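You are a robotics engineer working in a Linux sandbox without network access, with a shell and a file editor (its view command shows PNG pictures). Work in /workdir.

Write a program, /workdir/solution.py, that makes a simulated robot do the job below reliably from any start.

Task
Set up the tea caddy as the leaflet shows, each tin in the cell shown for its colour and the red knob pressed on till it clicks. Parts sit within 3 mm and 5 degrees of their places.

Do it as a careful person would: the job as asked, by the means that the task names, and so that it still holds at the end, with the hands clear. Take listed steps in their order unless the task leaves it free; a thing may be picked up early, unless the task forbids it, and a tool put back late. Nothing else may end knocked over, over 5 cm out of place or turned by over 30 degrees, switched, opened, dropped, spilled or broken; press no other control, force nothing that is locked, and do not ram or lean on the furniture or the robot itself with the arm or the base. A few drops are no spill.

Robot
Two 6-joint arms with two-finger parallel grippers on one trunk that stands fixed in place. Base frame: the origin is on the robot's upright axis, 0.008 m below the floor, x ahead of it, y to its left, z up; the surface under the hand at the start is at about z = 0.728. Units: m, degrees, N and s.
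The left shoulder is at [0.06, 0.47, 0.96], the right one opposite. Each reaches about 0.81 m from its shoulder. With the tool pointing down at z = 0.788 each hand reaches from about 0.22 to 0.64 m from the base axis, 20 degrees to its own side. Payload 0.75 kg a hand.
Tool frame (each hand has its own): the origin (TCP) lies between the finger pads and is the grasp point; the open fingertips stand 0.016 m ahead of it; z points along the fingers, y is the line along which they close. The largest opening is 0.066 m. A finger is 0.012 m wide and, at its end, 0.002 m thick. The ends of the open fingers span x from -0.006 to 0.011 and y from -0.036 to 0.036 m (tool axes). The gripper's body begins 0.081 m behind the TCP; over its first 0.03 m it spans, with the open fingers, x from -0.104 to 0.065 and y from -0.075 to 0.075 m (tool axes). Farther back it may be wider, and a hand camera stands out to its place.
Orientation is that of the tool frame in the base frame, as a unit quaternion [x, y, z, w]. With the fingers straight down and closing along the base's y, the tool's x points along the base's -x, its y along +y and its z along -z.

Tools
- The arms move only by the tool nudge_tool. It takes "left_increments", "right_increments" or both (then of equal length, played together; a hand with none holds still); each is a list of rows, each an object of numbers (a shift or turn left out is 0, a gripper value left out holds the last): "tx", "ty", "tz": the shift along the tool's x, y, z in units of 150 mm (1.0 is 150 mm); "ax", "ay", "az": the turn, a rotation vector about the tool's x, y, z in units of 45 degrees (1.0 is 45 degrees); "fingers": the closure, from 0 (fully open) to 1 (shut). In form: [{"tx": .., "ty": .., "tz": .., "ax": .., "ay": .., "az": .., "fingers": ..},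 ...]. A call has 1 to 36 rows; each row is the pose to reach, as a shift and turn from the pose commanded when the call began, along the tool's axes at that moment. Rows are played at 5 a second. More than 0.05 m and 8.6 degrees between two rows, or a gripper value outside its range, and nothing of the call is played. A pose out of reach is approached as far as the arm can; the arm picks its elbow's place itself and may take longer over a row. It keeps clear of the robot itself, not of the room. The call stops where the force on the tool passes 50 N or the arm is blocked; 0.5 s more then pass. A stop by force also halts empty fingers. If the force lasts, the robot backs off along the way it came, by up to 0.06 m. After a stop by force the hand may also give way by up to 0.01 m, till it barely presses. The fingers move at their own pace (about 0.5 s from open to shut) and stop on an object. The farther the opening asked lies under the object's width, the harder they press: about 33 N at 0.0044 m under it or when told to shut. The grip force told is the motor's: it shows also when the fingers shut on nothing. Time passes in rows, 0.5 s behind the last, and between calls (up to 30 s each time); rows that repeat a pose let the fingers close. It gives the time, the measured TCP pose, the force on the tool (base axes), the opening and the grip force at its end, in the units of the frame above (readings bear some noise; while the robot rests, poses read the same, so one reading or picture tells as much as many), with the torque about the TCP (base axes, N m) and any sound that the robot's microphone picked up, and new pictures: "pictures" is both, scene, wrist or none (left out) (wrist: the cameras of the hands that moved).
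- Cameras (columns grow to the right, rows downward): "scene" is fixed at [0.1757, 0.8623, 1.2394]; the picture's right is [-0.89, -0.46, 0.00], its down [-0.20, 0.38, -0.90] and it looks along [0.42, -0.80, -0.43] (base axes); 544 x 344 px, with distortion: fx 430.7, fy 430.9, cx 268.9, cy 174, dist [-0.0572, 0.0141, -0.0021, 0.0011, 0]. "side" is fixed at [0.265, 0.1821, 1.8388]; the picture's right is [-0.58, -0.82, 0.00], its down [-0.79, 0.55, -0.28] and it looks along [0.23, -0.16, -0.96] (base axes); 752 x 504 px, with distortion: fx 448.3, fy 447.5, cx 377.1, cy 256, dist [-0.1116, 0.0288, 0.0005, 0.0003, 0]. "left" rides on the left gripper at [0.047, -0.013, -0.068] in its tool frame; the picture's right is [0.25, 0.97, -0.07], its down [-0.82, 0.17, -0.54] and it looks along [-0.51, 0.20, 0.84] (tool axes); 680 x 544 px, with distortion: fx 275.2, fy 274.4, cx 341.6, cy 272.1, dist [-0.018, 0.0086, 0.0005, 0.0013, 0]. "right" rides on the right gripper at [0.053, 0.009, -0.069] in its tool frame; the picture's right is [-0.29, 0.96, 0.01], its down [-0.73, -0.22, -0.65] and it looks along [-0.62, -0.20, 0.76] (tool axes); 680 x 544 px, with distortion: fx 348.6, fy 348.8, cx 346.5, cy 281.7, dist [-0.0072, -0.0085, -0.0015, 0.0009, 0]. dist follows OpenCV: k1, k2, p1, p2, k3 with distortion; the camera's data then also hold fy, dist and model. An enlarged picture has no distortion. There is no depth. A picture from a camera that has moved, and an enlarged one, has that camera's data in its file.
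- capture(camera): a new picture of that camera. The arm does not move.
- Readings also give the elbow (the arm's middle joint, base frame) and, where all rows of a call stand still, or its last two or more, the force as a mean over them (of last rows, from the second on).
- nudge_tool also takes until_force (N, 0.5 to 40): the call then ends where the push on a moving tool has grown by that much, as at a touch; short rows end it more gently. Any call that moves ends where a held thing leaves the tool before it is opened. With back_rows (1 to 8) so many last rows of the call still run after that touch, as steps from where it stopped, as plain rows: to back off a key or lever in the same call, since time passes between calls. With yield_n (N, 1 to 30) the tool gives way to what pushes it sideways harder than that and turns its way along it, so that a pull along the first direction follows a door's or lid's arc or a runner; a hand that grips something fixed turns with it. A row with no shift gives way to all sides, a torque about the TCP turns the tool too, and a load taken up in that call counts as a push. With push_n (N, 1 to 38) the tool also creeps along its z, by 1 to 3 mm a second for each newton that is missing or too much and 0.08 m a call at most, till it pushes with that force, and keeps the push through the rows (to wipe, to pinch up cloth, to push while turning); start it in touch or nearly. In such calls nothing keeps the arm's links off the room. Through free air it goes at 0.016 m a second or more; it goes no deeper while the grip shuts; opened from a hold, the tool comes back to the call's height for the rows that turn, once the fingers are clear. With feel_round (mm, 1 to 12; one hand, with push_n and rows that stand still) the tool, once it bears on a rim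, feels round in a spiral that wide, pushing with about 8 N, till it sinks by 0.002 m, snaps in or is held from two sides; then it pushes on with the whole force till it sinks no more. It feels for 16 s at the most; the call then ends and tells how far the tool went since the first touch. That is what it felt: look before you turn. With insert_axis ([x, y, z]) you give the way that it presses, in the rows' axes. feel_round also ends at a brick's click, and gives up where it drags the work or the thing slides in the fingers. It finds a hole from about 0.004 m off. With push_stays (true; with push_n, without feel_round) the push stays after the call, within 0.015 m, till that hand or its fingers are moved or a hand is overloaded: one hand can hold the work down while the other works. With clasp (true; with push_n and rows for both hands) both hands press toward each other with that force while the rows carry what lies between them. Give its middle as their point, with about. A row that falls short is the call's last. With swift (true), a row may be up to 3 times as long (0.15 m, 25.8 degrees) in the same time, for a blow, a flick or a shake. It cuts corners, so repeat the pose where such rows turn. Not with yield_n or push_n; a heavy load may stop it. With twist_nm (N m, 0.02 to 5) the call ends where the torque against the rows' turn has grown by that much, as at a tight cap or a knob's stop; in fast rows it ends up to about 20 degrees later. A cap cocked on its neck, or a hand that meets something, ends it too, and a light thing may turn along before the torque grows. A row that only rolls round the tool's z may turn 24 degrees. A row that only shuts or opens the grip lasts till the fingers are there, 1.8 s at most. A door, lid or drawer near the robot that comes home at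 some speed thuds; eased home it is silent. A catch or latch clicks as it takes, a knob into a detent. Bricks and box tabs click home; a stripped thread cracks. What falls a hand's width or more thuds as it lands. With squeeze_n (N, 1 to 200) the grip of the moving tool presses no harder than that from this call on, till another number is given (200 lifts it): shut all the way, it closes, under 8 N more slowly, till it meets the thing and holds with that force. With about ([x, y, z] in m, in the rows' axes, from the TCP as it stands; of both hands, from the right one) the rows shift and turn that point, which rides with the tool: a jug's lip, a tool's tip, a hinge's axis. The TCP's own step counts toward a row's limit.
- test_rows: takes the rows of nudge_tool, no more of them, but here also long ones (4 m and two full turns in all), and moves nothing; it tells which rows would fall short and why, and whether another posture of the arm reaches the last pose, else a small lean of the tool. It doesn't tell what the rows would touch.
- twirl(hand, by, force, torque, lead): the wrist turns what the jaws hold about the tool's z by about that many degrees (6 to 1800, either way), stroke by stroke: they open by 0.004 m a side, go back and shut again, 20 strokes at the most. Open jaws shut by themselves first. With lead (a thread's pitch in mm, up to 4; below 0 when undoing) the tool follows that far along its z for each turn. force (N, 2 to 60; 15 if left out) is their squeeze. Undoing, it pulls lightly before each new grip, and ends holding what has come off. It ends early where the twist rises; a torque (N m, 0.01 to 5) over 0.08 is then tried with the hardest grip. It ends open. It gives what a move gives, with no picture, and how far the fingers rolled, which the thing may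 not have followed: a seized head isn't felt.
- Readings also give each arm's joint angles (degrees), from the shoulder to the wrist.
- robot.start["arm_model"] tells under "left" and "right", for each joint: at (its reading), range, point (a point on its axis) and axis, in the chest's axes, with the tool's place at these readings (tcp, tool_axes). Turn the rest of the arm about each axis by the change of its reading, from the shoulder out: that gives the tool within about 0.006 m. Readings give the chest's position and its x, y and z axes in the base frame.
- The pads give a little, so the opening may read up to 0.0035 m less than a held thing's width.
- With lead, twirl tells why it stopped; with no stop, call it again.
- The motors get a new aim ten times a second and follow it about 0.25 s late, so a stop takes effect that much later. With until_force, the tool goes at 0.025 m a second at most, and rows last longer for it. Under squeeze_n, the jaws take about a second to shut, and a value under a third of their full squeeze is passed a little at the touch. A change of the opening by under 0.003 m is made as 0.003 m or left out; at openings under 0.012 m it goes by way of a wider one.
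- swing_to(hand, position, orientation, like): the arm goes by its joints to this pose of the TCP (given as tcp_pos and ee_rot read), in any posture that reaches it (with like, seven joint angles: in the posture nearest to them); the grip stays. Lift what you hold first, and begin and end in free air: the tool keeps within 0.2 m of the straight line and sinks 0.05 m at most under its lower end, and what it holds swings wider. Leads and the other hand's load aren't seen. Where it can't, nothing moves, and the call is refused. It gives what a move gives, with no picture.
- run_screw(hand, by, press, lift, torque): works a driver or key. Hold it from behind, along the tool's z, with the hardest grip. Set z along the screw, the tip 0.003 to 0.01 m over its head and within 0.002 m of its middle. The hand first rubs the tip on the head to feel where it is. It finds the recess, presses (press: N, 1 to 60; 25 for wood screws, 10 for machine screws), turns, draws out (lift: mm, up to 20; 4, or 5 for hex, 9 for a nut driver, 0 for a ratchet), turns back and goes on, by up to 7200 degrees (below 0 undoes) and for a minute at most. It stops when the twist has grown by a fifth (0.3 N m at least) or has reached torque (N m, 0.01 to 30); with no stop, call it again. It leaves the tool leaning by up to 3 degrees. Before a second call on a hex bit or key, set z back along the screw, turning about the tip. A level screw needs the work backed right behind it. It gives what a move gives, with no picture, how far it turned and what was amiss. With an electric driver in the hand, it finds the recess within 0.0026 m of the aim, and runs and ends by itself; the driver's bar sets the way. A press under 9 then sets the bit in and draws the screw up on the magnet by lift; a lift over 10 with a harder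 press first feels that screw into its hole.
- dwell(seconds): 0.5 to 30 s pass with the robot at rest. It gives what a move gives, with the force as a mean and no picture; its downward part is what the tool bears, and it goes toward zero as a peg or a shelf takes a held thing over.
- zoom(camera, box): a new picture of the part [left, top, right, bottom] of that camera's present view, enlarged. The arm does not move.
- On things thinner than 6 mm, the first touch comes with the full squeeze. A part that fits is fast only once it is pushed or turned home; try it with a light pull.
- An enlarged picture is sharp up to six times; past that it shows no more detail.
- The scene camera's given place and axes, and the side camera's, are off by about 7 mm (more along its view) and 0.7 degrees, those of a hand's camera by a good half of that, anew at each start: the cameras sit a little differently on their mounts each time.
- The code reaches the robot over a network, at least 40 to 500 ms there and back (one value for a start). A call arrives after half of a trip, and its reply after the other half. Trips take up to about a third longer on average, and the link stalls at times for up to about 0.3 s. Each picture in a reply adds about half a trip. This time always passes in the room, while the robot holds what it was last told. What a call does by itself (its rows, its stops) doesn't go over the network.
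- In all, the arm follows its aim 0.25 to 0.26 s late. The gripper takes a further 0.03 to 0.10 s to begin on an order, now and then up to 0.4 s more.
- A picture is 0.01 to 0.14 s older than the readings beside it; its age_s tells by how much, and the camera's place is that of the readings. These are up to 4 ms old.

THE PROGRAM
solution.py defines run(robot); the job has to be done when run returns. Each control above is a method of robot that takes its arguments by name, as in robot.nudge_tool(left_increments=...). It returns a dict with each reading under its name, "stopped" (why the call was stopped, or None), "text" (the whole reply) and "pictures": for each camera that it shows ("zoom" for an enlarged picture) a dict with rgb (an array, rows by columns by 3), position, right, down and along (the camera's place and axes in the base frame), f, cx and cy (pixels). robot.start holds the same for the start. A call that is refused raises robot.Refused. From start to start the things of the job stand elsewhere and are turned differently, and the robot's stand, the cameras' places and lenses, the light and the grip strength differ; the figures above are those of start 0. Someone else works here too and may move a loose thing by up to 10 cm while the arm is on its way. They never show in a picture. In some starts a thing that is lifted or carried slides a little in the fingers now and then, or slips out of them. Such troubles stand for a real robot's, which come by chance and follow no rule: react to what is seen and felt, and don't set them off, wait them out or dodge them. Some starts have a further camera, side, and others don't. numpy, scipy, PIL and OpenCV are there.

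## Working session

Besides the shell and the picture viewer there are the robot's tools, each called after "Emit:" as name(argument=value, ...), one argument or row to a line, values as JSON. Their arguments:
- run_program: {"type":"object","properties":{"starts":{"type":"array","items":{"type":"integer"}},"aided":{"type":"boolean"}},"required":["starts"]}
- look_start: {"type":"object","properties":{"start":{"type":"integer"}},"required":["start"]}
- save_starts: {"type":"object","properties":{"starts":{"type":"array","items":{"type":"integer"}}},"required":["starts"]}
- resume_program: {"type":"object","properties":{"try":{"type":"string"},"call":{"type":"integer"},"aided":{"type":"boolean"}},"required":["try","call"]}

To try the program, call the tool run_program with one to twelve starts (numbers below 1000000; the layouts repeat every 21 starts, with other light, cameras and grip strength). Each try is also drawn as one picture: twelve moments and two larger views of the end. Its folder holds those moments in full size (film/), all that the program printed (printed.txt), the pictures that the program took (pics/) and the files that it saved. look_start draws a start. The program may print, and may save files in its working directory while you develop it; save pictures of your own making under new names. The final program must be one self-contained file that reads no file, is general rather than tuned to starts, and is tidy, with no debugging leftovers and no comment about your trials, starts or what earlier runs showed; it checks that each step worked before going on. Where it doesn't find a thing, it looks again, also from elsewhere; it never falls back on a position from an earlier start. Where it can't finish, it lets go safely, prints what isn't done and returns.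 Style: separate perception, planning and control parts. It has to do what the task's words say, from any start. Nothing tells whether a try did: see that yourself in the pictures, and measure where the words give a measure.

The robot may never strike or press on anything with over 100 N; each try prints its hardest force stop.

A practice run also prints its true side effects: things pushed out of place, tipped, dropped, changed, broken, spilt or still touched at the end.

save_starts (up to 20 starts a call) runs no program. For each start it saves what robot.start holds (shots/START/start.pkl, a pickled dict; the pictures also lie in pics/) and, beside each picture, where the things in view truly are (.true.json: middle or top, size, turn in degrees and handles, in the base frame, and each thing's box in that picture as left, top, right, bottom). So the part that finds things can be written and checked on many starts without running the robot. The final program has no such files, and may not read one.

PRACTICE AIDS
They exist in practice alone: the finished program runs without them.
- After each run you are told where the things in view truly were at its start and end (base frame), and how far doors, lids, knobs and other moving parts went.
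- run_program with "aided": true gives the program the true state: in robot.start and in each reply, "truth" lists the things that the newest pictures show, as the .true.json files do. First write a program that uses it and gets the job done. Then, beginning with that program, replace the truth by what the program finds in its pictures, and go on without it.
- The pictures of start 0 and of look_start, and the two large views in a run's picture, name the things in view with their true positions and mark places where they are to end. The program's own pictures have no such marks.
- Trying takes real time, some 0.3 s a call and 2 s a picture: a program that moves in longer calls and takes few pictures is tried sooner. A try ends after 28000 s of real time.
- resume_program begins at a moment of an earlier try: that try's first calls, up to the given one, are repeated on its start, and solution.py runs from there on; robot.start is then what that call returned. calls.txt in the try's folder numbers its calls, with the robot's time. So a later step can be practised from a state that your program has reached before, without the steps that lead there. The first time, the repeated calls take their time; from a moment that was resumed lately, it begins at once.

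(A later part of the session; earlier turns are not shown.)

Emit:
run_program(
  starts=[1,3,5,8,10,12,14,15],
)

```text
start 1: the program ran to its end; ended at 598 s after 425 calls; force stops 0; side effects: none; picture: runs/029_start1/film.png
truly, at the start (base frame, m): tea caddy middle [0.593, 0.037, 0.805], turned -91.0 degrees; short divider middle [0.523, 0.42, 0.754], turned -117.0 degrees; short divider middle [0.561, 0.4, 0.754], turned -117.0 degrees; short divider middle [0.599, 0.381, 0.754], turned -117.0 degrees; long divider middle [0.637, 0.362, 0.754], turned -117.0 degrees; tea menu card middle [0.674, 0.342, 0.791], turned -117.0 degrees; assam tea tin middle [0.357, -0.154, 0.767], turned -141.0 degrees; green tea tin middle [0.743, -0.331, 0.767], turned -86.0 degrees; chamomile tea tin middle [0.618, -0.352, 0.767], turned -73.0 degrees; mint tea tin middle [0.415, -0.393, 0.767], turned -149.0 degrees; rooibos tea tin middle [0.672, -0.25, 0.767], turned -117.0 degrees; berry tea tin middle [0.578, -0.204, 0.767], turned -79.0 degrees; jasmine tea tin middle [0.587, -0.277, 0.767], turned -167.0 degrees; chai tea tin middle [0.717, -0.165, 0.767], turned -96.0 degrees; caddy handle middle [0.435, 0.049, 0.747], turned 11.0 degrees; handle knob middle [0.492, -0.157, 0.733], turned -127.0 degrees
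truly, at the end (base frame, m): tea caddy middle [0.286, 0.018, 0.805], turned -91.0 degrees; short divider middle [0.279, -0.051, 0.754], turned -1.0 degrees; short divider middle [0.279, 0.018, 0.754], turned 179.0 degrees; short divider middle [0.28, 0.087, 0.754], turned -1.0 degrees; long divider middle [0.279, 0.017, 0.754], turned -91.0 degrees; tea menu card middle [0.36, 0.016, 0.815], turned -91.0 degrees; assam tea tin middle [0.396, -0.222, 0.767], turned -156.0 degrees; green tea tin middle [0.743, -0.331, 0.767], turned -86.0 degrees; chamomile tea tin middle [0.618, -0.352, 0.767], turned -73.0 degrees; mint tea tin middle [0.415, -0.393, 0.767], turned -149.0 degrees; rooibos tea tin middle [0.672, -0.25, 0.767], turned -117.0 degrees; berry tea tin middle [0.578, -0.204, 0.767], turned -79.0 degrees; jasmine tea tin middle [0.587, -0.277, 0.767], turned -167.0 degrees; chai tea tin middle [0.717, -0.165, 0.767], turned -96.0 degrees; caddy handle middle [0.435, 0.049, 0.747], turned 11.0 degrees; handle knob middle [0.492, -0.157, 0.733], turned -127.0 degrees
307  rack unseen. track<reach_for<pick<slide<retur| 319  rack unseen. track<reach_for<pick<slide<retur| 333  rack unseen. track<reach_for<pick<slide<retur| 346  rack unseen. track<reach_for<pick<slide<retur| 358  rack unseen. track<reach_for<pick<slide<retur| 372  rack unseen. track<reach_for<pick<slide<retur| 385  rack unseen. track<reach_for<pick<slide<retur| 397  rack unseen. track<reach_for<pick<slide<retur| 409  rack unseen. track<reach_for<pick<slide<retur| 422  rack unseen. track<reach_for<pick<slide<retur| GAVE UP

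start 3: the program ran to its end; ended at 409 s after 300 calls; force stops 0; side effects: none; picture: runs/029_start3/film.png
truly, at the start (base frame, m): tea caddy middle [0.598, 0.059, 0.79], turned -105.0 degrees; short divider middle [0.495, 0.379, 0.745], turned -82.0 degrees; short divider middle [0.533, 0.378, 0.745], turned -82.0 degrees; short divider middle [0.568, 0.4, 0.745], turned -82.0 degrees; long divider middle [0.607, 0.388, 0.745], turned -82.0 degrees; tea menu card middle [0.644, 0.393, 0.778], turned -82.0 degrees; assam tea tin middle [0.612, -0.118, 0.757], turned -117.0 degrees; green tea tin middle [0.391, -0.284, 0.757], turned -118.0 degrees; chamomile tea tin middle [0.484, -0.338, 0.757], turned -111.0 degrees; mint tea tin middle [0.523, -0.252, 0.757], turned -150.0 degrees; rooibos tea tin middle [0.471, -0.094, 0.757], turned -99.0 degrees; berry tea tin middle [0.613, -0.269, 0.757], turned -126.0 degrees; jasmine tea tin middle [0.637, -0.378, 0.757], turned -136.0 degrees; chai tea tin middle [0.344, -0.161, 0.757], turned -119.0 degrees; caddy handle middle [0.463, 0.111, 0.739], turned -7.0 degrees; handle knob middle [0.434, -0.161, 0.727], turned -106.0 degrees
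truly, at the end (base frame, m): tea caddy middle [0.299, 0.022, 0.79], turned -90.0 degrees; short divider middle [0.293, -0.039, 0.745], turned -180.0 degrees; short divider middle [0.293, 0.023, 0.745], turned 0.0 degrees; short divider middle [0.294, 0.083, 0.745], turned -180.0 degrees; long divider middle [0.38, 0.281, 0.737], turned -90.0 degrees; tea menu card middle [0.644, 0.394, 0.778], turned -82.0 degrees; assam tea tin middle [0.612, -0.118, 0.757], turned -117.0 degrees; green tea tin middle [0.391, -0.284, 0.757], turned -118.0 degrees; chamomile tea tin middle [0.484, -0.338, 0.757], turned -111.0 degrees; mint tea tin middle [0.523, -0.252, 0.757], turned -150.0 degrees; rooibos tea tin middle [0.471, -0.094, 0.757], turned -99.0 degrees; berry tea tin middle [0.613, -0.269, 0.757], turned -126.0 degrees; jasmine tea tin middle [0.637, -0.378, 0.757], turned -136.0 degrees; chai tea tin middle [0.443, -0.458, 0.757], turned -164.0 degrees; caddy handle middle [0.463, 0.111, 0.739], turned -7.0 degrees; handle knob middle [0.434, -0.161, 0.727], turned -106.0 degrees
226  long divider unseen. track<track_held<align<insert<sl| 233  long divider unseen. track<track_held<align<insert<sl| 240  long divider unseen. track<track_held<align<insert<sl| 247  long divider unseen. track<track_held<align<insert<sl| 254  long divider unseen. track<track_held<align<insert<sl| 261  long divider unseen. track<track_held<align<insert<sl| 268  long divider unseen. track<track_held<align<insert<sl| 275  long divider unseen. track<track_held<align<insert<sl| 282  long divider unseen. track<track_held<align<insert<sl| 289  long divider unseen. track<track_held<align<insert<sl| GAVE UP

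start 5: the program ran to its end; ended at 1524 s after 892 calls; force stops 0; side effects: none; picture: runs/029_start5/film.png
truly, at the start (base frame, m): tea caddy middle [0.595, 0.037, 0.805], turned -85.0 degrees; short divider middle [0.477, 0.41, 0.756], turned -97.0 degrees; short divider middle [0.516, 0.405, 0.756], turned -97.0 degrees; short divider middle [0.556, 0.395, 0.756], turned -96.0 degrees; long divider middle [0.596, 0.392, 0.756], turned -98.0 degrees; tea menu card middle [0.636, 0.39, 0.792], turned -97.0 degrees; assam tea tin middle [0.576, -0.336, 0.768], turned -106.0 degrees; green tea tin middle [0.69, -0.16, 0.768], turned -83.0 degrees; chamomile tea tin middle [0.703, -0.347, 0.768], turned -98.0 degrees; mint tea tin middle [0.605, -0.151, 0.768], turned -124.0 degrees; rooibos tea tin middle [0.52, -0.19, 0.768], turned -90.0 degrees; berry tea tin middle [0.47, -0.251, 0.768], turned -32.0 degrees; jasmine tea tin middle [0.385, -0.266, 0.768], turned -161.0 degrees; chai tea tin middle [0.542, -0.263, 0.768], turned -109.0 degrees; caddy handle middle [0.432, 0.097, 0.75], turned -2.0 degrees; handle knob middle [0.397, -0.116, 0.736], turned -109.0 degrees
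truly, at the end (base frame, m): tea caddy middle [0.288, 0.022, 0.805], turned -90.0 degrees; short divider middle [0.282, -0.043, 0.756], turned 0.0 degrees; short divider middle [0.282, 0.022, 0.756], turned 0.0 degrees; short divider middle [0.283, 0.087, 0.756], turned 0.0 degrees; long divider middle [0.282, 0.022, 0.756], turned 90.0 degrees; tea menu card middle [0.36, 0.021, 0.814], turned -90.0 degrees; assam tea tin middle [0.252, 0.12, 0.777], turned -63.0 degrees; green tea tin middle [0.249, 0.056, 0.777], turned -39.0 degrees; chamomile tea tin middle [0.251, -0.009, 0.777], turned -161.0 degrees; mint tea tin middle [0.25, -0.076, 0.777], turned 146.0 degrees; rooibos tea tin middle [0.317, 0.12, 0.777], turned -46.0 degrees; berry tea tin middle [0.315, 0.054, 0.777], turned -30.0 degrees; jasmine tea tin middle [0.316, -0.011, 0.777], turned -161.0 degrees; chai tea tin middle [0.315, -0.076, 0.777], turned -37.0 degrees; caddy handle middle [0.283, 0.018, 0.86], turned 180.0 degrees; handle knob middle [0.283, 0.182, 0.86], turned 0.0 degrees
461 DROP play<follow<travel<hover<fetch<l| 717 DROP play<follow<travel<hover<fetch<t| DONE 892

start 8: the program ran to its end; ended at 1130 s after 822 calls; force stops 0; side effects: none; picture: runs/029_start8/film.png
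truly, at the start (base frame, m): tea caddy middle [0.622, 0.097, 0.792], turned -103.0 degrees; short divider middle [0.49, 0.427, 0.742], turned -106.0 degrees; short divider middle [0.53, 0.42, 0.742], turned -106.0 degrees; short divider middle [0.57, 0.409, 0.742], turned -106.0 degrees; long divider middle [0.609, 0.397, 0.742], turned -106.0 degrees; tea menu card middle [0.648, 0.386, 0.779], turned -106.0 degrees; assam tea tin middle [0.635, -0.176, 0.755], turned -114.0 degrees; green tea tin middle [0.561, -0.371, 0.755], turned -126.0 degrees; chamomile tea tin middle [0.431, -0.365, 0.755], turned -81.0 degrees; mint tea tin middle [0.433, -0.249, 0.755], turned -101.0 degrees; rooibos tea tin middle [0.725, -0.152, 0.755], turned -72.0 degrees; berry tea tin middle [0.737, -0.247, 0.755], turned -76.0 degrees; jasmine tea tin middle [0.549, -0.249, 0.755], turned -123.0 degrees; chai tea tin middle [0.624, -0.247, 0.755], turned -89.0 degrees; caddy handle middle [0.468, 0.136, 0.736], turned 177.0 degrees; handle knob middle [0.57, -0.154, 0.722], turned -85.0 degrees
truly, at the end (base frame, m): tea caddy middle [0.303, 0.024, 0.792], turned -90.0 degrees; short divider middle [0.297, -0.043, 0.742], turned -180.0 degrees; short divider middle [0.297, 0.024, 0.742], turned -180.0 degrees; short divider middle [0.296, 0.09, 0.742], turned -180.0 degrees; long divider middle [0.297, 0.024, 0.742], turned -90.0 degrees; tea menu card middle [0.374, 0.023, 0.801], turned -90.0 degrees; assam tea tin middle [0.264, 0.122, 0.763], turned -85.0 degrees; green tea tin middle [0.264, 0.055, 0.763], turned -101.0 degrees; chamomile tea tin middle [0.264, -0.009, 0.763], turned -141.0 degrees; mint tea tin middle [0.263, -0.078, 0.763], turned -175.0 degrees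; rooibos tea tin middle [0.33, 0.123, 0.763], turned 16.0 degrees; berry tea tin middle [0.329, 0.056, 0.763], turned -61.0 degrees; jasmine tea tin middle [0.329, -0.01, 0.763], turned -122.0 degrees; chai tea tin middle [0.33, -0.077, 0.763], turned 93.0 degrees; caddy handle middle [0.296, 0.02, 0.849], turned -180.0 degrees; handle knob middle [0.295, 0.186, 0.849], turned 0.0 degrees
461 DROP play<follow<travel<hover<fetch<l| 536 DROP play<follow<travel<hover<fetch<l| 739  knob unseen. track<reach_for<pick<fetch<park<| DONE 822

start 10: the program ran to its end; ended at 374 s after 300 calls; force stops 0; side effects: none; picture: runs/029_start10/film.png
truly, at the start (base frame, m): tea caddy middle [0.558, 0.011, 0.8], turned -119.0 degrees; short divider middle [0.395, 0.334, 0.752], turned -83.0 degrees; short divider middle [0.434, 0.339, 0.752], turned -83.0 degrees; short divider middle [0.472, 0.344, 0.752], turned -83.0 degrees; long divider middle [0.511, 0.349, 0.752], turned -83.0 degrees; tea menu card middle [0.55, 0.354, 0.787], turned -83.0 degrees; assam tea tin middle [0.67, -0.401, 0.765], turned -102.0 degrees; green tea tin middle [0.499, -0.416, 0.765], turned -111.0 degrees; chamomile tea tin middle [0.515, -0.206, 0.765], turned -66.0 degrees; mint tea tin middle [0.392, -0.436, 0.765], turned -91.0 degrees; rooibos tea tin middle [0.341, -0.201, 0.765], turned -129.0 degrees; berry tea tin middle [0.509, -0.309, 0.765], turned -57.0 degrees; jasmine tea tin middle [0.656, -0.235, 0.765], turned -112.0 degrees; chai tea tin middle [0.601, -0.322, 0.765], turned -68.0 degrees; caddy handle middle [0.412, 0.067, 0.746], turned 164.0 degrees; handle knob middle [0.423, -0.188, 0.733], turned -114.0 degrees
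truly, at the end (base frame, m): tea caddy middle [0.275, 0.019, 0.8], turned -91.0 degrees; short divider middle [0.268, -0.044, 0.752], turned 179.0 degrees; short divider middle [0.269, 0.019, 0.752], turned -1.0 degrees; short divider middle [0.271, 0.082, 0.752], turned -1.0 degrees; long divider middle [0.446, 0.476, 0.76], turned -91.0 degrees; tea menu card middle [0.549, 0.354, 0.787], turned -83.0 degrees; assam tea tin middle [0.67, -0.401, 0.765], turned -102.0 degrees; green tea tin middle [0.499, -0.416, 0.765], turned -111.0 degrees; chamomile tea tin middle [0.515, -0.206, 0.765], turned -66.0 degrees; mint tea tin middle [0.392, -0.436, 0.765], turned -91.0 degrees; rooibos tea tin middle [0.341, -0.201, 0.765], turned -129.0 degrees; berry tea tin middle [0.509, -0.309, 0.765], turned -57.0 degrees; jasmine tea tin middle [0.656, -0.235, 0.765], turned -112.0 degrees; chai tea tin middle [0.601, -0.322, 0.765], turned -68.0 degrees; caddy handle middle [0.412, 0.067, 0.746], turned 164.0 degrees; handle knob middle [0.423, -0.188, 0.733], turned -114.0 degrees
213  long divider unseen. track<track_held<align<insert<sl| 221  long divider unseen. track<track_held<align<insert<sl| 228  long divider unseen. track<track_held<align<insert<sl| 235  long divider unseen. track<track_held<align<insert<sl| 242  long divider unseen. track<track_held<align<insert<sl| 249  long divider unseen. track<track_held<align<insert<sl| 256  long divider unseen. track<track_held<align<insert<sl| 263  long divider unseen. track<track_held<align<insert<sl| 270  long divider unseen. track<track_held<align<insert<sl| 277  long divider unseen. track<track_held<align<insert<sl| GAVE UP

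start 12: the program ran to its end; ended at 286 s after 215 calls; force stops 0; side effects: none; picture: runs/029_start12/film.png
truly, at the start (base frame, m): tea caddy middle [0.597, -0.041, 0.808], turned -93.0 degrees; short divider middle [0.448, 0.277, 0.756], turned -79.0 degrees; short divider middle [0.49, 0.285, 0.756], turned -79.0 degrees; short divider middle [0.532, 0.293, 0.756], turned -79.0 degrees; long divider middle [0.574, 0.3, 0.756], turned -79.0 degrees; tea menu card middle [0.616, 0.308, 0.794], turned -79.0 degrees; assam tea tin middle [0.501, -0.354, 0.77], turned -121.0 degrees; green tea tin middle [0.492, -0.47, 0.77], turned -83.0 degrees; chamomile tea tin middle [0.487, -0.268, 0.77], turned -84.0 degrees; mint tea tin middle [0.698, -0.383, 0.77], turned -106.0 degrees; rooibos tea tin middle [0.299, -0.291, 0.77], turned -77.0 degrees; berry tea tin middle [0.627, -0.272, 0.77], turned -113.0 degrees; jasmine tea tin middle [0.408, -0.341, 0.77], turned -135.0 degrees; chai tea tin middle [0.738, -0.315, 0.77], turned -96.0 degrees; caddy handle middle [0.418, 0.001, 0.75], turned 171.0 degrees; handle knob middle [0.428, -0.228, 0.736], turned -87.0 degrees
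truly, at the end (base frame, m): tea caddy middle [0.285, 0.017, 0.808], turned -91.0 degrees; short divider middle [0.278, -0.053, 0.756], turned 179.0 degrees; short divider middle [0.278, 0.017, 0.756], turned -1.0 degrees; short divider middle [0.281, 0.086, 0.756], turned -1.0 degrees; long divider middle [0.573, 0.453, 0.765], turned -80.0 degrees; tea menu card middle [0.615, 0.305, 0.794], turned -80.0 degrees; assam tea tin middle [0.501, -0.354, 0.77], turned -121.0 degrees; green tea tin middle [0.492, -0.47, 0.77], turned -83.0 degrees; chamomile tea tin middle [0.487, -0.268, 0.77], turned -84.0 degrees; mint tea tin middle [0.698, -0.383, 0.77], turned -106.0 degrees; rooibos tea tin middle [0.299, -0.291, 0.77], turned -77.0 degrees; berry tea tin middle [0.627, -0.272, 0.77], turned -113.0 degrees; jasmine tea tin middle [0.408, -0.341, 0.77], turned -135.0 degrees; chai tea tin middle [0.738, -0.315, 0.77], turned -96.0 degrees; caddy handle middle [0.418, 0.001, 0.75], turned 171.0 degrees; handle knob middle [0.428, -0.228, 0.736], turned -87.0 degrees
193 row 26 steps farther than a row can; nothing moved. _call<play<follow<travel<hover<f| 194 row 26 steps farther than a row can; nothing moved. _call<play<follow<travel<hover<f| 195 row 26 steps farther than a row can; nothing moved. _call<play<follow<travel<hover<f| 196 row 26 steps farther than a row can; nothing moved. _call<play<follow<travel<hover<f| 197 row 26 steps farther than a row can; nothing moved. _call<play<follow<travel<hover<f| 198 row 26 steps farther than a row can; nothing moved. _call<play<follow<travel<hover<f| 199 row 26 steps farther than a row can; nothing moved. _call<play<follow<travel<hover<f| 200 row 26 steps farther than a row can; nothing moved. _call<play<follow<travel<hover<f|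 201 row 26 steps farther than a row can; nothing moved. _call<play<follow<travel<hover<f| 202 row 26 steps farther than a row can; nothing moved. _call<play<follow<travel<hover<f| GAVE UP

start 14: the program ran to its end; ended at 327 s after 269 calls; force stops 0; side effects: none; picture: runs/029_start14/film.png
truly, at the start (base frame, m): tea caddy middle [0.588, -0.034, 0.805], turned -101.0 degrees; short divider middle [0.4, 0.203, 0.759], turned -64.0 degrees; short divider middle [0.432, 0.226, 0.759], turned -64.0 degrees; short divider middle [0.466, 0.243, 0.759], turned -64.0 degrees; long divider middle [0.501, 0.26, 0.759], turned -64.0 degrees; tea menu card middle [0.535, 0.276, 0.793], turned -64.0 degrees; assam tea tin middle [0.385, -0.289, 0.771], turned -103.0 degrees; green tea tin middle [0.627, -0.341, 0.771], turned -106.0 degrees; chamomile tea tin middle [0.354, -0.346, 0.771], turned -105.0 degrees; mint tea tin middle [0.621, -0.273, 0.771], turned -126.0 degrees; rooibos tea tin middle [0.648, -0.453, 0.771], turned -114.0 degrees; berry tea tin middle [0.499, -0.358, 0.771], turned -79.0 degrees; jasmine tea tin middle [0.53, -0.294, 0.771], turned -102.0 degrees; chai tea tin middle [0.56, -0.453, 0.771], turned -107.0 degrees; caddy handle middle [0.412, -0.065, 0.753], turned 172.0 degrees; handle knob middle [0.528, -0.212, 0.74], turned -84.0 degrees
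truly, at the end (base frame, m): tea caddy middle [0.282, 0.02, 0.805], turned -90.0 degrees; short divider middle [0.276, -0.042, 0.759], turned 180.0 degrees; short divider middle [0.276, 0.02, 0.759], turned 0.0 degrees; short divider middle [0.277, 0.083, 0.759], turned 0.0 degrees; long divider middle [0.449, 0.398, 0.764], turned -90.0 degrees; tea menu card middle [0.535, 0.275, 0.793], turned -65.0 degrees; assam tea tin middle [0.385, -0.289, 0.771], turned -103.0 degrees; green tea tin middle [0.627, -0.341, 0.771], turned -106.0 degrees; chamomile tea tin middle [0.354, -0.346, 0.771], turned -105.0 degrees; mint tea tin middle [0.621, -0.273, 0.771], turned -126.0 degrees; rooibos tea tin middle [0.648, -0.453, 0.771], turned -114.0 degrees; berry tea tin middle [0.499, -0.358, 0.771], turned -79.0 degrees; jasmine tea tin middle [0.53, -0.294, 0.771], turned -102.0 degrees; chai tea tin middle [0.56, -0.453, 0.771], turned -107.0 degrees; caddy handle middle [0.412, -0.065, 0.753], turned 171.0 degrees; handle knob middle [0.528, -0.212, 0.74], turned -84.0 degrees
190  long divider unseen. track<track_held<align<insert<sl| 197  long divider unseen. track<track_held<align<insert<sl| 204  long divider unseen. track<track_held<align<insert<sl| 211  long divider unseen. track<track_held<align<insert<sl| 218  long divider unseen. track<track_held<align<insert<sl| 225  long divider unseen. track<track_held<align<insert<sl| 232  long divider unseen. track<track_held<align<insert<sl| 239  long divider unseen. track<track_held<align<insert<sl| 246  long divider unseen. track<track_held<align<insert<sl| 253  long divider unseen. track<track_held<align<insert<sl| GAVE UP

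start 15: the program ran to its end; ended at 1200 s after 918 calls; force stops 0; side effects: none; picture: runs/029_start15/film.png
truly, at the start (base frame, m): tea caddy middle [0.566, -0.054, 0.797], turned -88.0 degrees; short divider middle [0.377, 0.236, 0.746], turned -71.0 degrees; short divider middle [0.416, 0.25, 0.746], turned -71.0 degrees; short divider middle [0.456, 0.264, 0.746], turned -71.0 degrees; long divider middle [0.496, 0.277, 0.746], turned -71.0 degrees; tea menu card middle [0.536, 0.291, 0.783], turned -71.0 degrees; assam tea tin middle [0.27, -0.369, 0.759], turned -112.0 degrees; green tea tin middle [0.352, -0.31, 0.759], turned -117.0 degrees; chamomile tea tin middle [0.48, -0.374, 0.759], turned -105.0 degrees; mint tea tin middle [0.709, -0.309, 0.759], turned -138.0 degrees; rooibos tea tin middle [0.519, -0.26, 0.759], turned -72.0 degrees; berry tea tin middle [0.675, -0.421, 0.759], turned -79.0 degrees; jasmine tea tin middle [0.597, -0.311, 0.759], turned -127.0 degrees; chai tea tin middle [0.581, -0.512, 0.759], turned -102.0 degrees; caddy handle middle [0.425, -0.041, 0.739], turned 170.0 degrees; handle knob middle [0.357, -0.233, 0.725], turned -119.0 degrees
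truly, at the end (base frame, m): tea caddy middle [0.282, 0.003, 0.797], turned -90.0 degrees; short divider middle [0.276, -0.066, 0.746], turned -180.0 degrees; short divider middle [0.276, 0.002, 0.746], turned 0.0 degrees; short divider middle [0.275, 0.071, 0.746], turned 0.0 degrees; long divider middle [0.276, 0.003, 0.746], turned -90.0 degrees; tea menu card middle [0.355, 0.004, 0.807], turned -90.0 degrees; assam tea tin middle [0.242, 0.106, 0.768], turned 50.0 degrees; green tea tin middle [0.243, 0.037, 0.768], turned -102.0 degrees; chamomile tea tin middle [0.242, -0.032, 0.768], turned -76.0 degrees; mint tea tin middle [0.241, -0.099, 0.768], turned 117.0 degrees; rooibos tea tin middle [0.31, 0.104, 0.768], turned 159.0 degrees; berry tea tin middle [0.31, 0.038, 0.768], turned -50.0 degrees; jasmine tea tin middle [0.311, -0.031, 0.768], turned -115.0 degrees; chai tea tin middle [0.31, -0.1, 0.768], turned 168.0 degrees; caddy handle middle [0.275, -0.001, 0.856], turned -180.0 degrees; handle knob middle [0.274, 0.171, 0.856], turned -180.0 degrees
270  card unseen. track<leave_seated<slot_in| 282  orange tin unseen. track<reach_for<pick<fetch<lower| 413 DROP play<follow<travel<hover<fetch<l| 689  green tin stands off the middle of its cell. stand_in<check_tins| DONE 918
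```

```bash
cd /workdir; cat dev/hooks.py; cat dev/s.sh; bash dev/s.sh 029_start14 180 198; ls runs/029_start14 | tail -30 | tr '\n' ' '
```

```text
import sys,pickle,glob,time,traceback,functools
import sol; from truthy import *
sys.path.insert(0,'/workdir'); from mont import mont
np.set_printoptions(suppress=True,linewidth=200,precision=1)
_l=open('/workdir/dev/lib.py').read(); exec(_l[_l.index('def draw'):])
class G: forces=[]; n=0; t=0; log=None; truth=None; pics=True; dump=False; job=None
def log(*a): print(f'{G.n} {G.t:.0f}s',*a,file=G.log,flush=True)
def v(x): return '['+' '.join(f'{k:.1f}' for k in x)+']'
U=spreads(1,1)
class Proxy:
    def __init__(s,r): s.r=r; s.start=r.start; s.Refused=r.Refused
    def __getattr__(s,k):
        if k.startswith('__'): raise AttributeError(k)
        def f(**kw):
            G.n+=1; r=getattr(s.r,k)(**kw); G.t=r.get('time',G.t)
            if r.get('truth'): G.truth=r['truth']
            odd=[l for l in r.get('text','').split('\n') if l and not l.startswith(('left_','right_','time','chest','truth')) and 'allow a turn' not in l]
            if odd and k in('nudge_tool','swing_to','dwell'): log('!!',str(odd)[:300],r.get('left_tcp_pos'),r.get('right_tcp_pos'))
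            return r
        return f
    def __reduce__(s): return (int,())
def wrapm(cls,name,after=None,before=None):
    f=getattr(cls,name)
    @functools.wraps(f)
    def g(self,*a,**k):
        c=before(self,*a,**k) if before else None
        r=f(self,*a,**k)
        if after: after(self,r,c,*a,**k)
        return r
    setattr(cls,name,g)
def a_play(rig,r,c,aims,widths=None,**k):
    who=[f.name for f in traceback.extract_stack()[:-2] if f.name not in('g','follow')][-1]
    for a in aims: log('   .',who,a.name[0],len(aims[a]),v(a.tool.p/MM),'over',v((a.chain.forward(a.aim)-a.chain.forward(a.neutral(a.q)))[:3,3]/MM),'w',round(a.width/MM,1),'F',v(rig.reply[a.name+'_force']))
wrapm(Rig,'play',a_play)
def a_settle(rig,r,n,arm,goal,within=0,points=PINCH,*a,**k): log('  settle',G.n-n,v(np.reshape(apply(arm.tool.T,points)-apply(goal,points),(-1,3)).mean(0)/MM),v(difference(goal,arm.tool.T)[3:]/DEG))
wrapm(Rig,'settle',a_settle,lambda *a,**k:G.n)
def a_feed(rig,r,n,arm,goal,way,point=PINCH,*a,**k): log('  feed',G.n-n,v((apply(arm.tool.T,point)-apply(goal,point))/MM))
wrapm(Rig,'feed',a_feed,lambda *a,**k:G.n)
def a_fit(eyes,fit,c,views,loose,*a,**k):
    who=[f.name for f in traceback.extract_stack()[:-2] if f.name not in('g','track')][-1]
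    log('  fit',who,*[f'| {f.name} {"%d %.2f"%fit.support(f) if f in loose else ""} {v(difference(s,f.local)/U)}' for f,s in zip(fit.frames,fit.starts)])
    if G.dump or G.pics and min(fit.support(b)[1] for b in loose)<.4 and who!='find_in_hand': pickle.dump((views,list(loose),eyes.world),open(f'dump_{G.n:04d}.pkl','wb'))
    if G.pics: mont([draw(x,fit) for x in views],min(len(views),3),f'fit_{G.n:04d}.jpg')
wrapm(Eyes,'fit',a_fit)
def announce(name):
    def before(job,*a,**k): log(name.upper(),*[x.name for x in a if hasattr(x,'name')])
    wrapm(Job,name,None,before)
def checkpoint(job,step):
    pickle.dump((job,step,G.n),open(f'ck_{G.t:.1f}_{G.n}.pkl','wb')); log('CHECKPOINT',step)
def begin(robot):
    G.log=open('log.txt','w'); P=Proxy(robot); step=0
    if type(robot).__name__=='Mock': G.job=robot.job; G.job.rig.robot=P; G.n=0; return P,G.job,1
    if robot.start.get('time',1)>0:
        for f in sorted(glob.glob(f'/workdir/runs/*/ck_{robot.start["time"]:.1f}_*.pkl'))[::-1]:
            job,step,G.n=pickle.load(open(f,'rb'))
            if norm(np.subtract(job.rig.reply['left_tcp_pos'],robot.start['left_tcp_pos']))<.002: break
        job.rig.robot=job.eyes.robot=P; job.world.trunk.shape=TRUNK
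        for b in job.world.things:
            b.shape={'caddy':CADDY,'knob':KNOB,'rod':ROD,'card':CARD,'short divider':SHORT,'long divider':LONG,'rack':RACK,"rod's rest":REST}.get(b.name,TIN)
    else: job=Job(P)
    G.job=job; return P,job,step

import copyreg
_S={id(getattr(sol,n)):n for n in 'CADDY KNOB ROD CARD SHORT LONG RACK REST TIN TRUNK'.split()}
def _shape(n): return getattr(sol,n)
def _red(s): return (_shape,(_S[id(s)],)) if id(s) in _S else object.__reduce_ex__(s,2)
for _c in(Blocks,Turned): copyreg.pickle(_c,_red)
awk -v a=$2 -v b=$3 '$1>=a && $1<=b' /workdir/runs/$1/log.txt | cut -c1-${4:-200} | sed 's/| hand.*//; s/over \[[^]]*\]//; s/^\([0-9]*\) [0-9]*s/\1/; s/  */ /g; s/-0\.0/0/g; s/ 0\.0/ 0/g'
180 fit reach_for | long divider 75 0.80 [-1.0 0 -0.1 -0.1 0.1 -0.2] 
181 . settle l 2 [487.7 275.8 863.4] w 12.5 F [1.0 -1.4 1.8]
181 settle 1 [0.4 0 -1.5] [-0.1 0.1 0]
182 . settle l 15 [487.9 276.6 779.7] w 12.5 F [0.3 -0.3 1.1]
182 settle 1 [0.5 0.8 -0.2] [-0.1 0.4 -0.3]
183 fit reach_for | long divider 93 0.80 [-0.1 0.1 -0.1 0 0 0] 
183 settle 0 [0.1 0.5 0.3] [-0.1 0.3 -0.3]
183 TAKE left long divider
184 . grip l 2 [487.5 276.1 780.0] w 3.6 F [-1.4 0.3 2.0]
185 . move_by l 12 [485.7 275.4 865.4] w 3.6 F [-1.1 -0.1 -2.9]
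186 . travel l 20 [273.2 37.9 942.6] w 3.6 F [0.0 -1.0 1.3]
186 WATCH right
187 . travel r 18 [383.3 -65.5 873.1] w 66.0 F [2.0 1.8 -0.9]
190 fit track_held | caddy 535 0.64 [-0.5 0.1 0 0 0 0] | long divider 183 0.36 [0.3 -0.1 -0.9 -0.3 -0.3 -0.1] 
190 fit track_held | caddy 539 0.68 [-0.5 0.1 -0.1 0 0 0] | long divider 181 0.36 [0.3 -0.1 -0.9 -0.3 -0.3 -0.1] 
190 PRINT 190 Trouble: the long divider isn't where it was expected. track<track_held<align<insert<sl
190 RECOVER long divider
192 fit find_in_hand | long divider 46 0.15 [-3.7 -0.3 2.9 2.7 7.5 -1.7] 
192 fit find_in_hand | long divider 46 0.15 [2.7 -1.1 -1.6 -0.9 0.9 -2.6] 
192 fit find_in_hand | long divider 46 0.18 [-2.2 -0.5 0.1 0.6 4.7 -1.4] 
192 fit find_in_hand | long divider 43 0.15 [-0.9 -0.8 0.3 0.1 0 -2.4] 
192 fit find_in_hand | long divider 45 0.18 [-9.3 -0.4 1.8 -0.3 2.5 -1.2] 
192 fit find_in_hand | long divider 45 0.15 [-5.7 -0.1 3.2 0.8 -3.1 -1.6] 
192 fit find_in_hand | long divider 61 0.24 [-10.8 -1.4 -1.8 -1.4 9.1 -2.5] 
192 fit find_in_hand | long divider 60 0.23 [-9.9 0 0 -1.0 11.3 -1.0] 
192 fit find_in_hand | long divider 122 0.31 [-6.7 -0.1 -3.6 -0.2 11.5 -0.1] 
192 fit find_in_hand | long divider 70 0.27 [-5.7 -0.3 4.4 -1.1 5.5 -1.0] 
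192 fit find_in_hand | long divider 121 0.31 [-0.5 -0.1 -0.3 -0.2 -0.4 -0.1] 
192 fit find_in_hand | long divider 122 0.31 [-0.5 -0.1 9.0 -0.3 -0.4 -0.1] 
192 fit find_in_hand | long divider 122 0.34 [5.0 -0.1 4.1 -0.2 -12.3 -0.1] 
192 fit find_in_hand | long divider 54 0.23 [0.8 1.0 3.7 -1.0 -4.0 1.3] 
192 fit find_in_hand | long divider 55 0.19 [3.4 2.1 5.6 1.8 -4.4 3.6] 
192 fit find_in_hand | long divider 41 0.12 [2.1 1.1 -3.6 -0.8 0.8 1.7] 
192 fit find_in_hand | long divider 43 0.18 [-4.4 0.2 -1.6 0.9 -1.1 2.1] 
192 fit find_in_hand | long divider 40 07 [1.0 0.7 2.8 -0.3 -4.0 1.7] 
192 fit find_in_hand | long divider 34 0.13 [3.0 0 3.6 -0.8 -3.1 2.2] 
192 fit find_in_hand | long divider 48 0.17 [-6.3 0.6 -5.0 0.5 2.4 2.3] 
192 fit find_in_hand | long divider 44 0.18 [-0.5 -0.1 -4.2 -1.5 -3.0 2.5] 
192 fit find_in_hand | long divider 39 0.16 [-5.4 0.5 -7.5 -0.8 -1.1 2.6] 
192 SLOT_IN long divider
193 . travel l 2 [273.4 37.4 941.7] w 3.6 F [0.3 -0.6 1.0]
193 WATCH right
194 . travel r 2 [383.1 -66.2 873.4] w 66.0 F [5.4 4.4 -1.0]
197 fit track_held | caddy 542 0.67 [-0.3 0.2 0 0 0 0] | long divider 186 0.36 [0.2 -0.1 -0.9 -0.3 -0.3 -0.1] 
197 fit track_held | caddy 536 0.65 [-0.4 0.2 0 0 0 0] | long divider 187 0.36 [0.2 -0.1 -1.0 -0.3 -0.3 -0.1] 
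197 PRINT 197 Trouble: the long divider isn't where it was expected. track<track_held<align<insert<sl
197 RECOVER long divider
fit_0159.jpg fit_0170.jpg fit_0176.jpg fit_0180.jpg fit_0183.jpg fit_0190.jpg fit_0192.jpg fit_0197.jpg fit_0199.jpg fit_0204.jpg fit_0206.jpg fit_0211.jpg fit_0213.jpg fit_0218.jpg fit_0220.jpg fit_0225.jpg fit_0227.jpg fit_0232.jpg fit_0234.jpg fit_0239.jpg fit_0241.jpg fit_0246.jpg fit_0248.jpg fit_0253.jpg log.txt pics printed.txt shots.pkl solution.py world.pkl 
```

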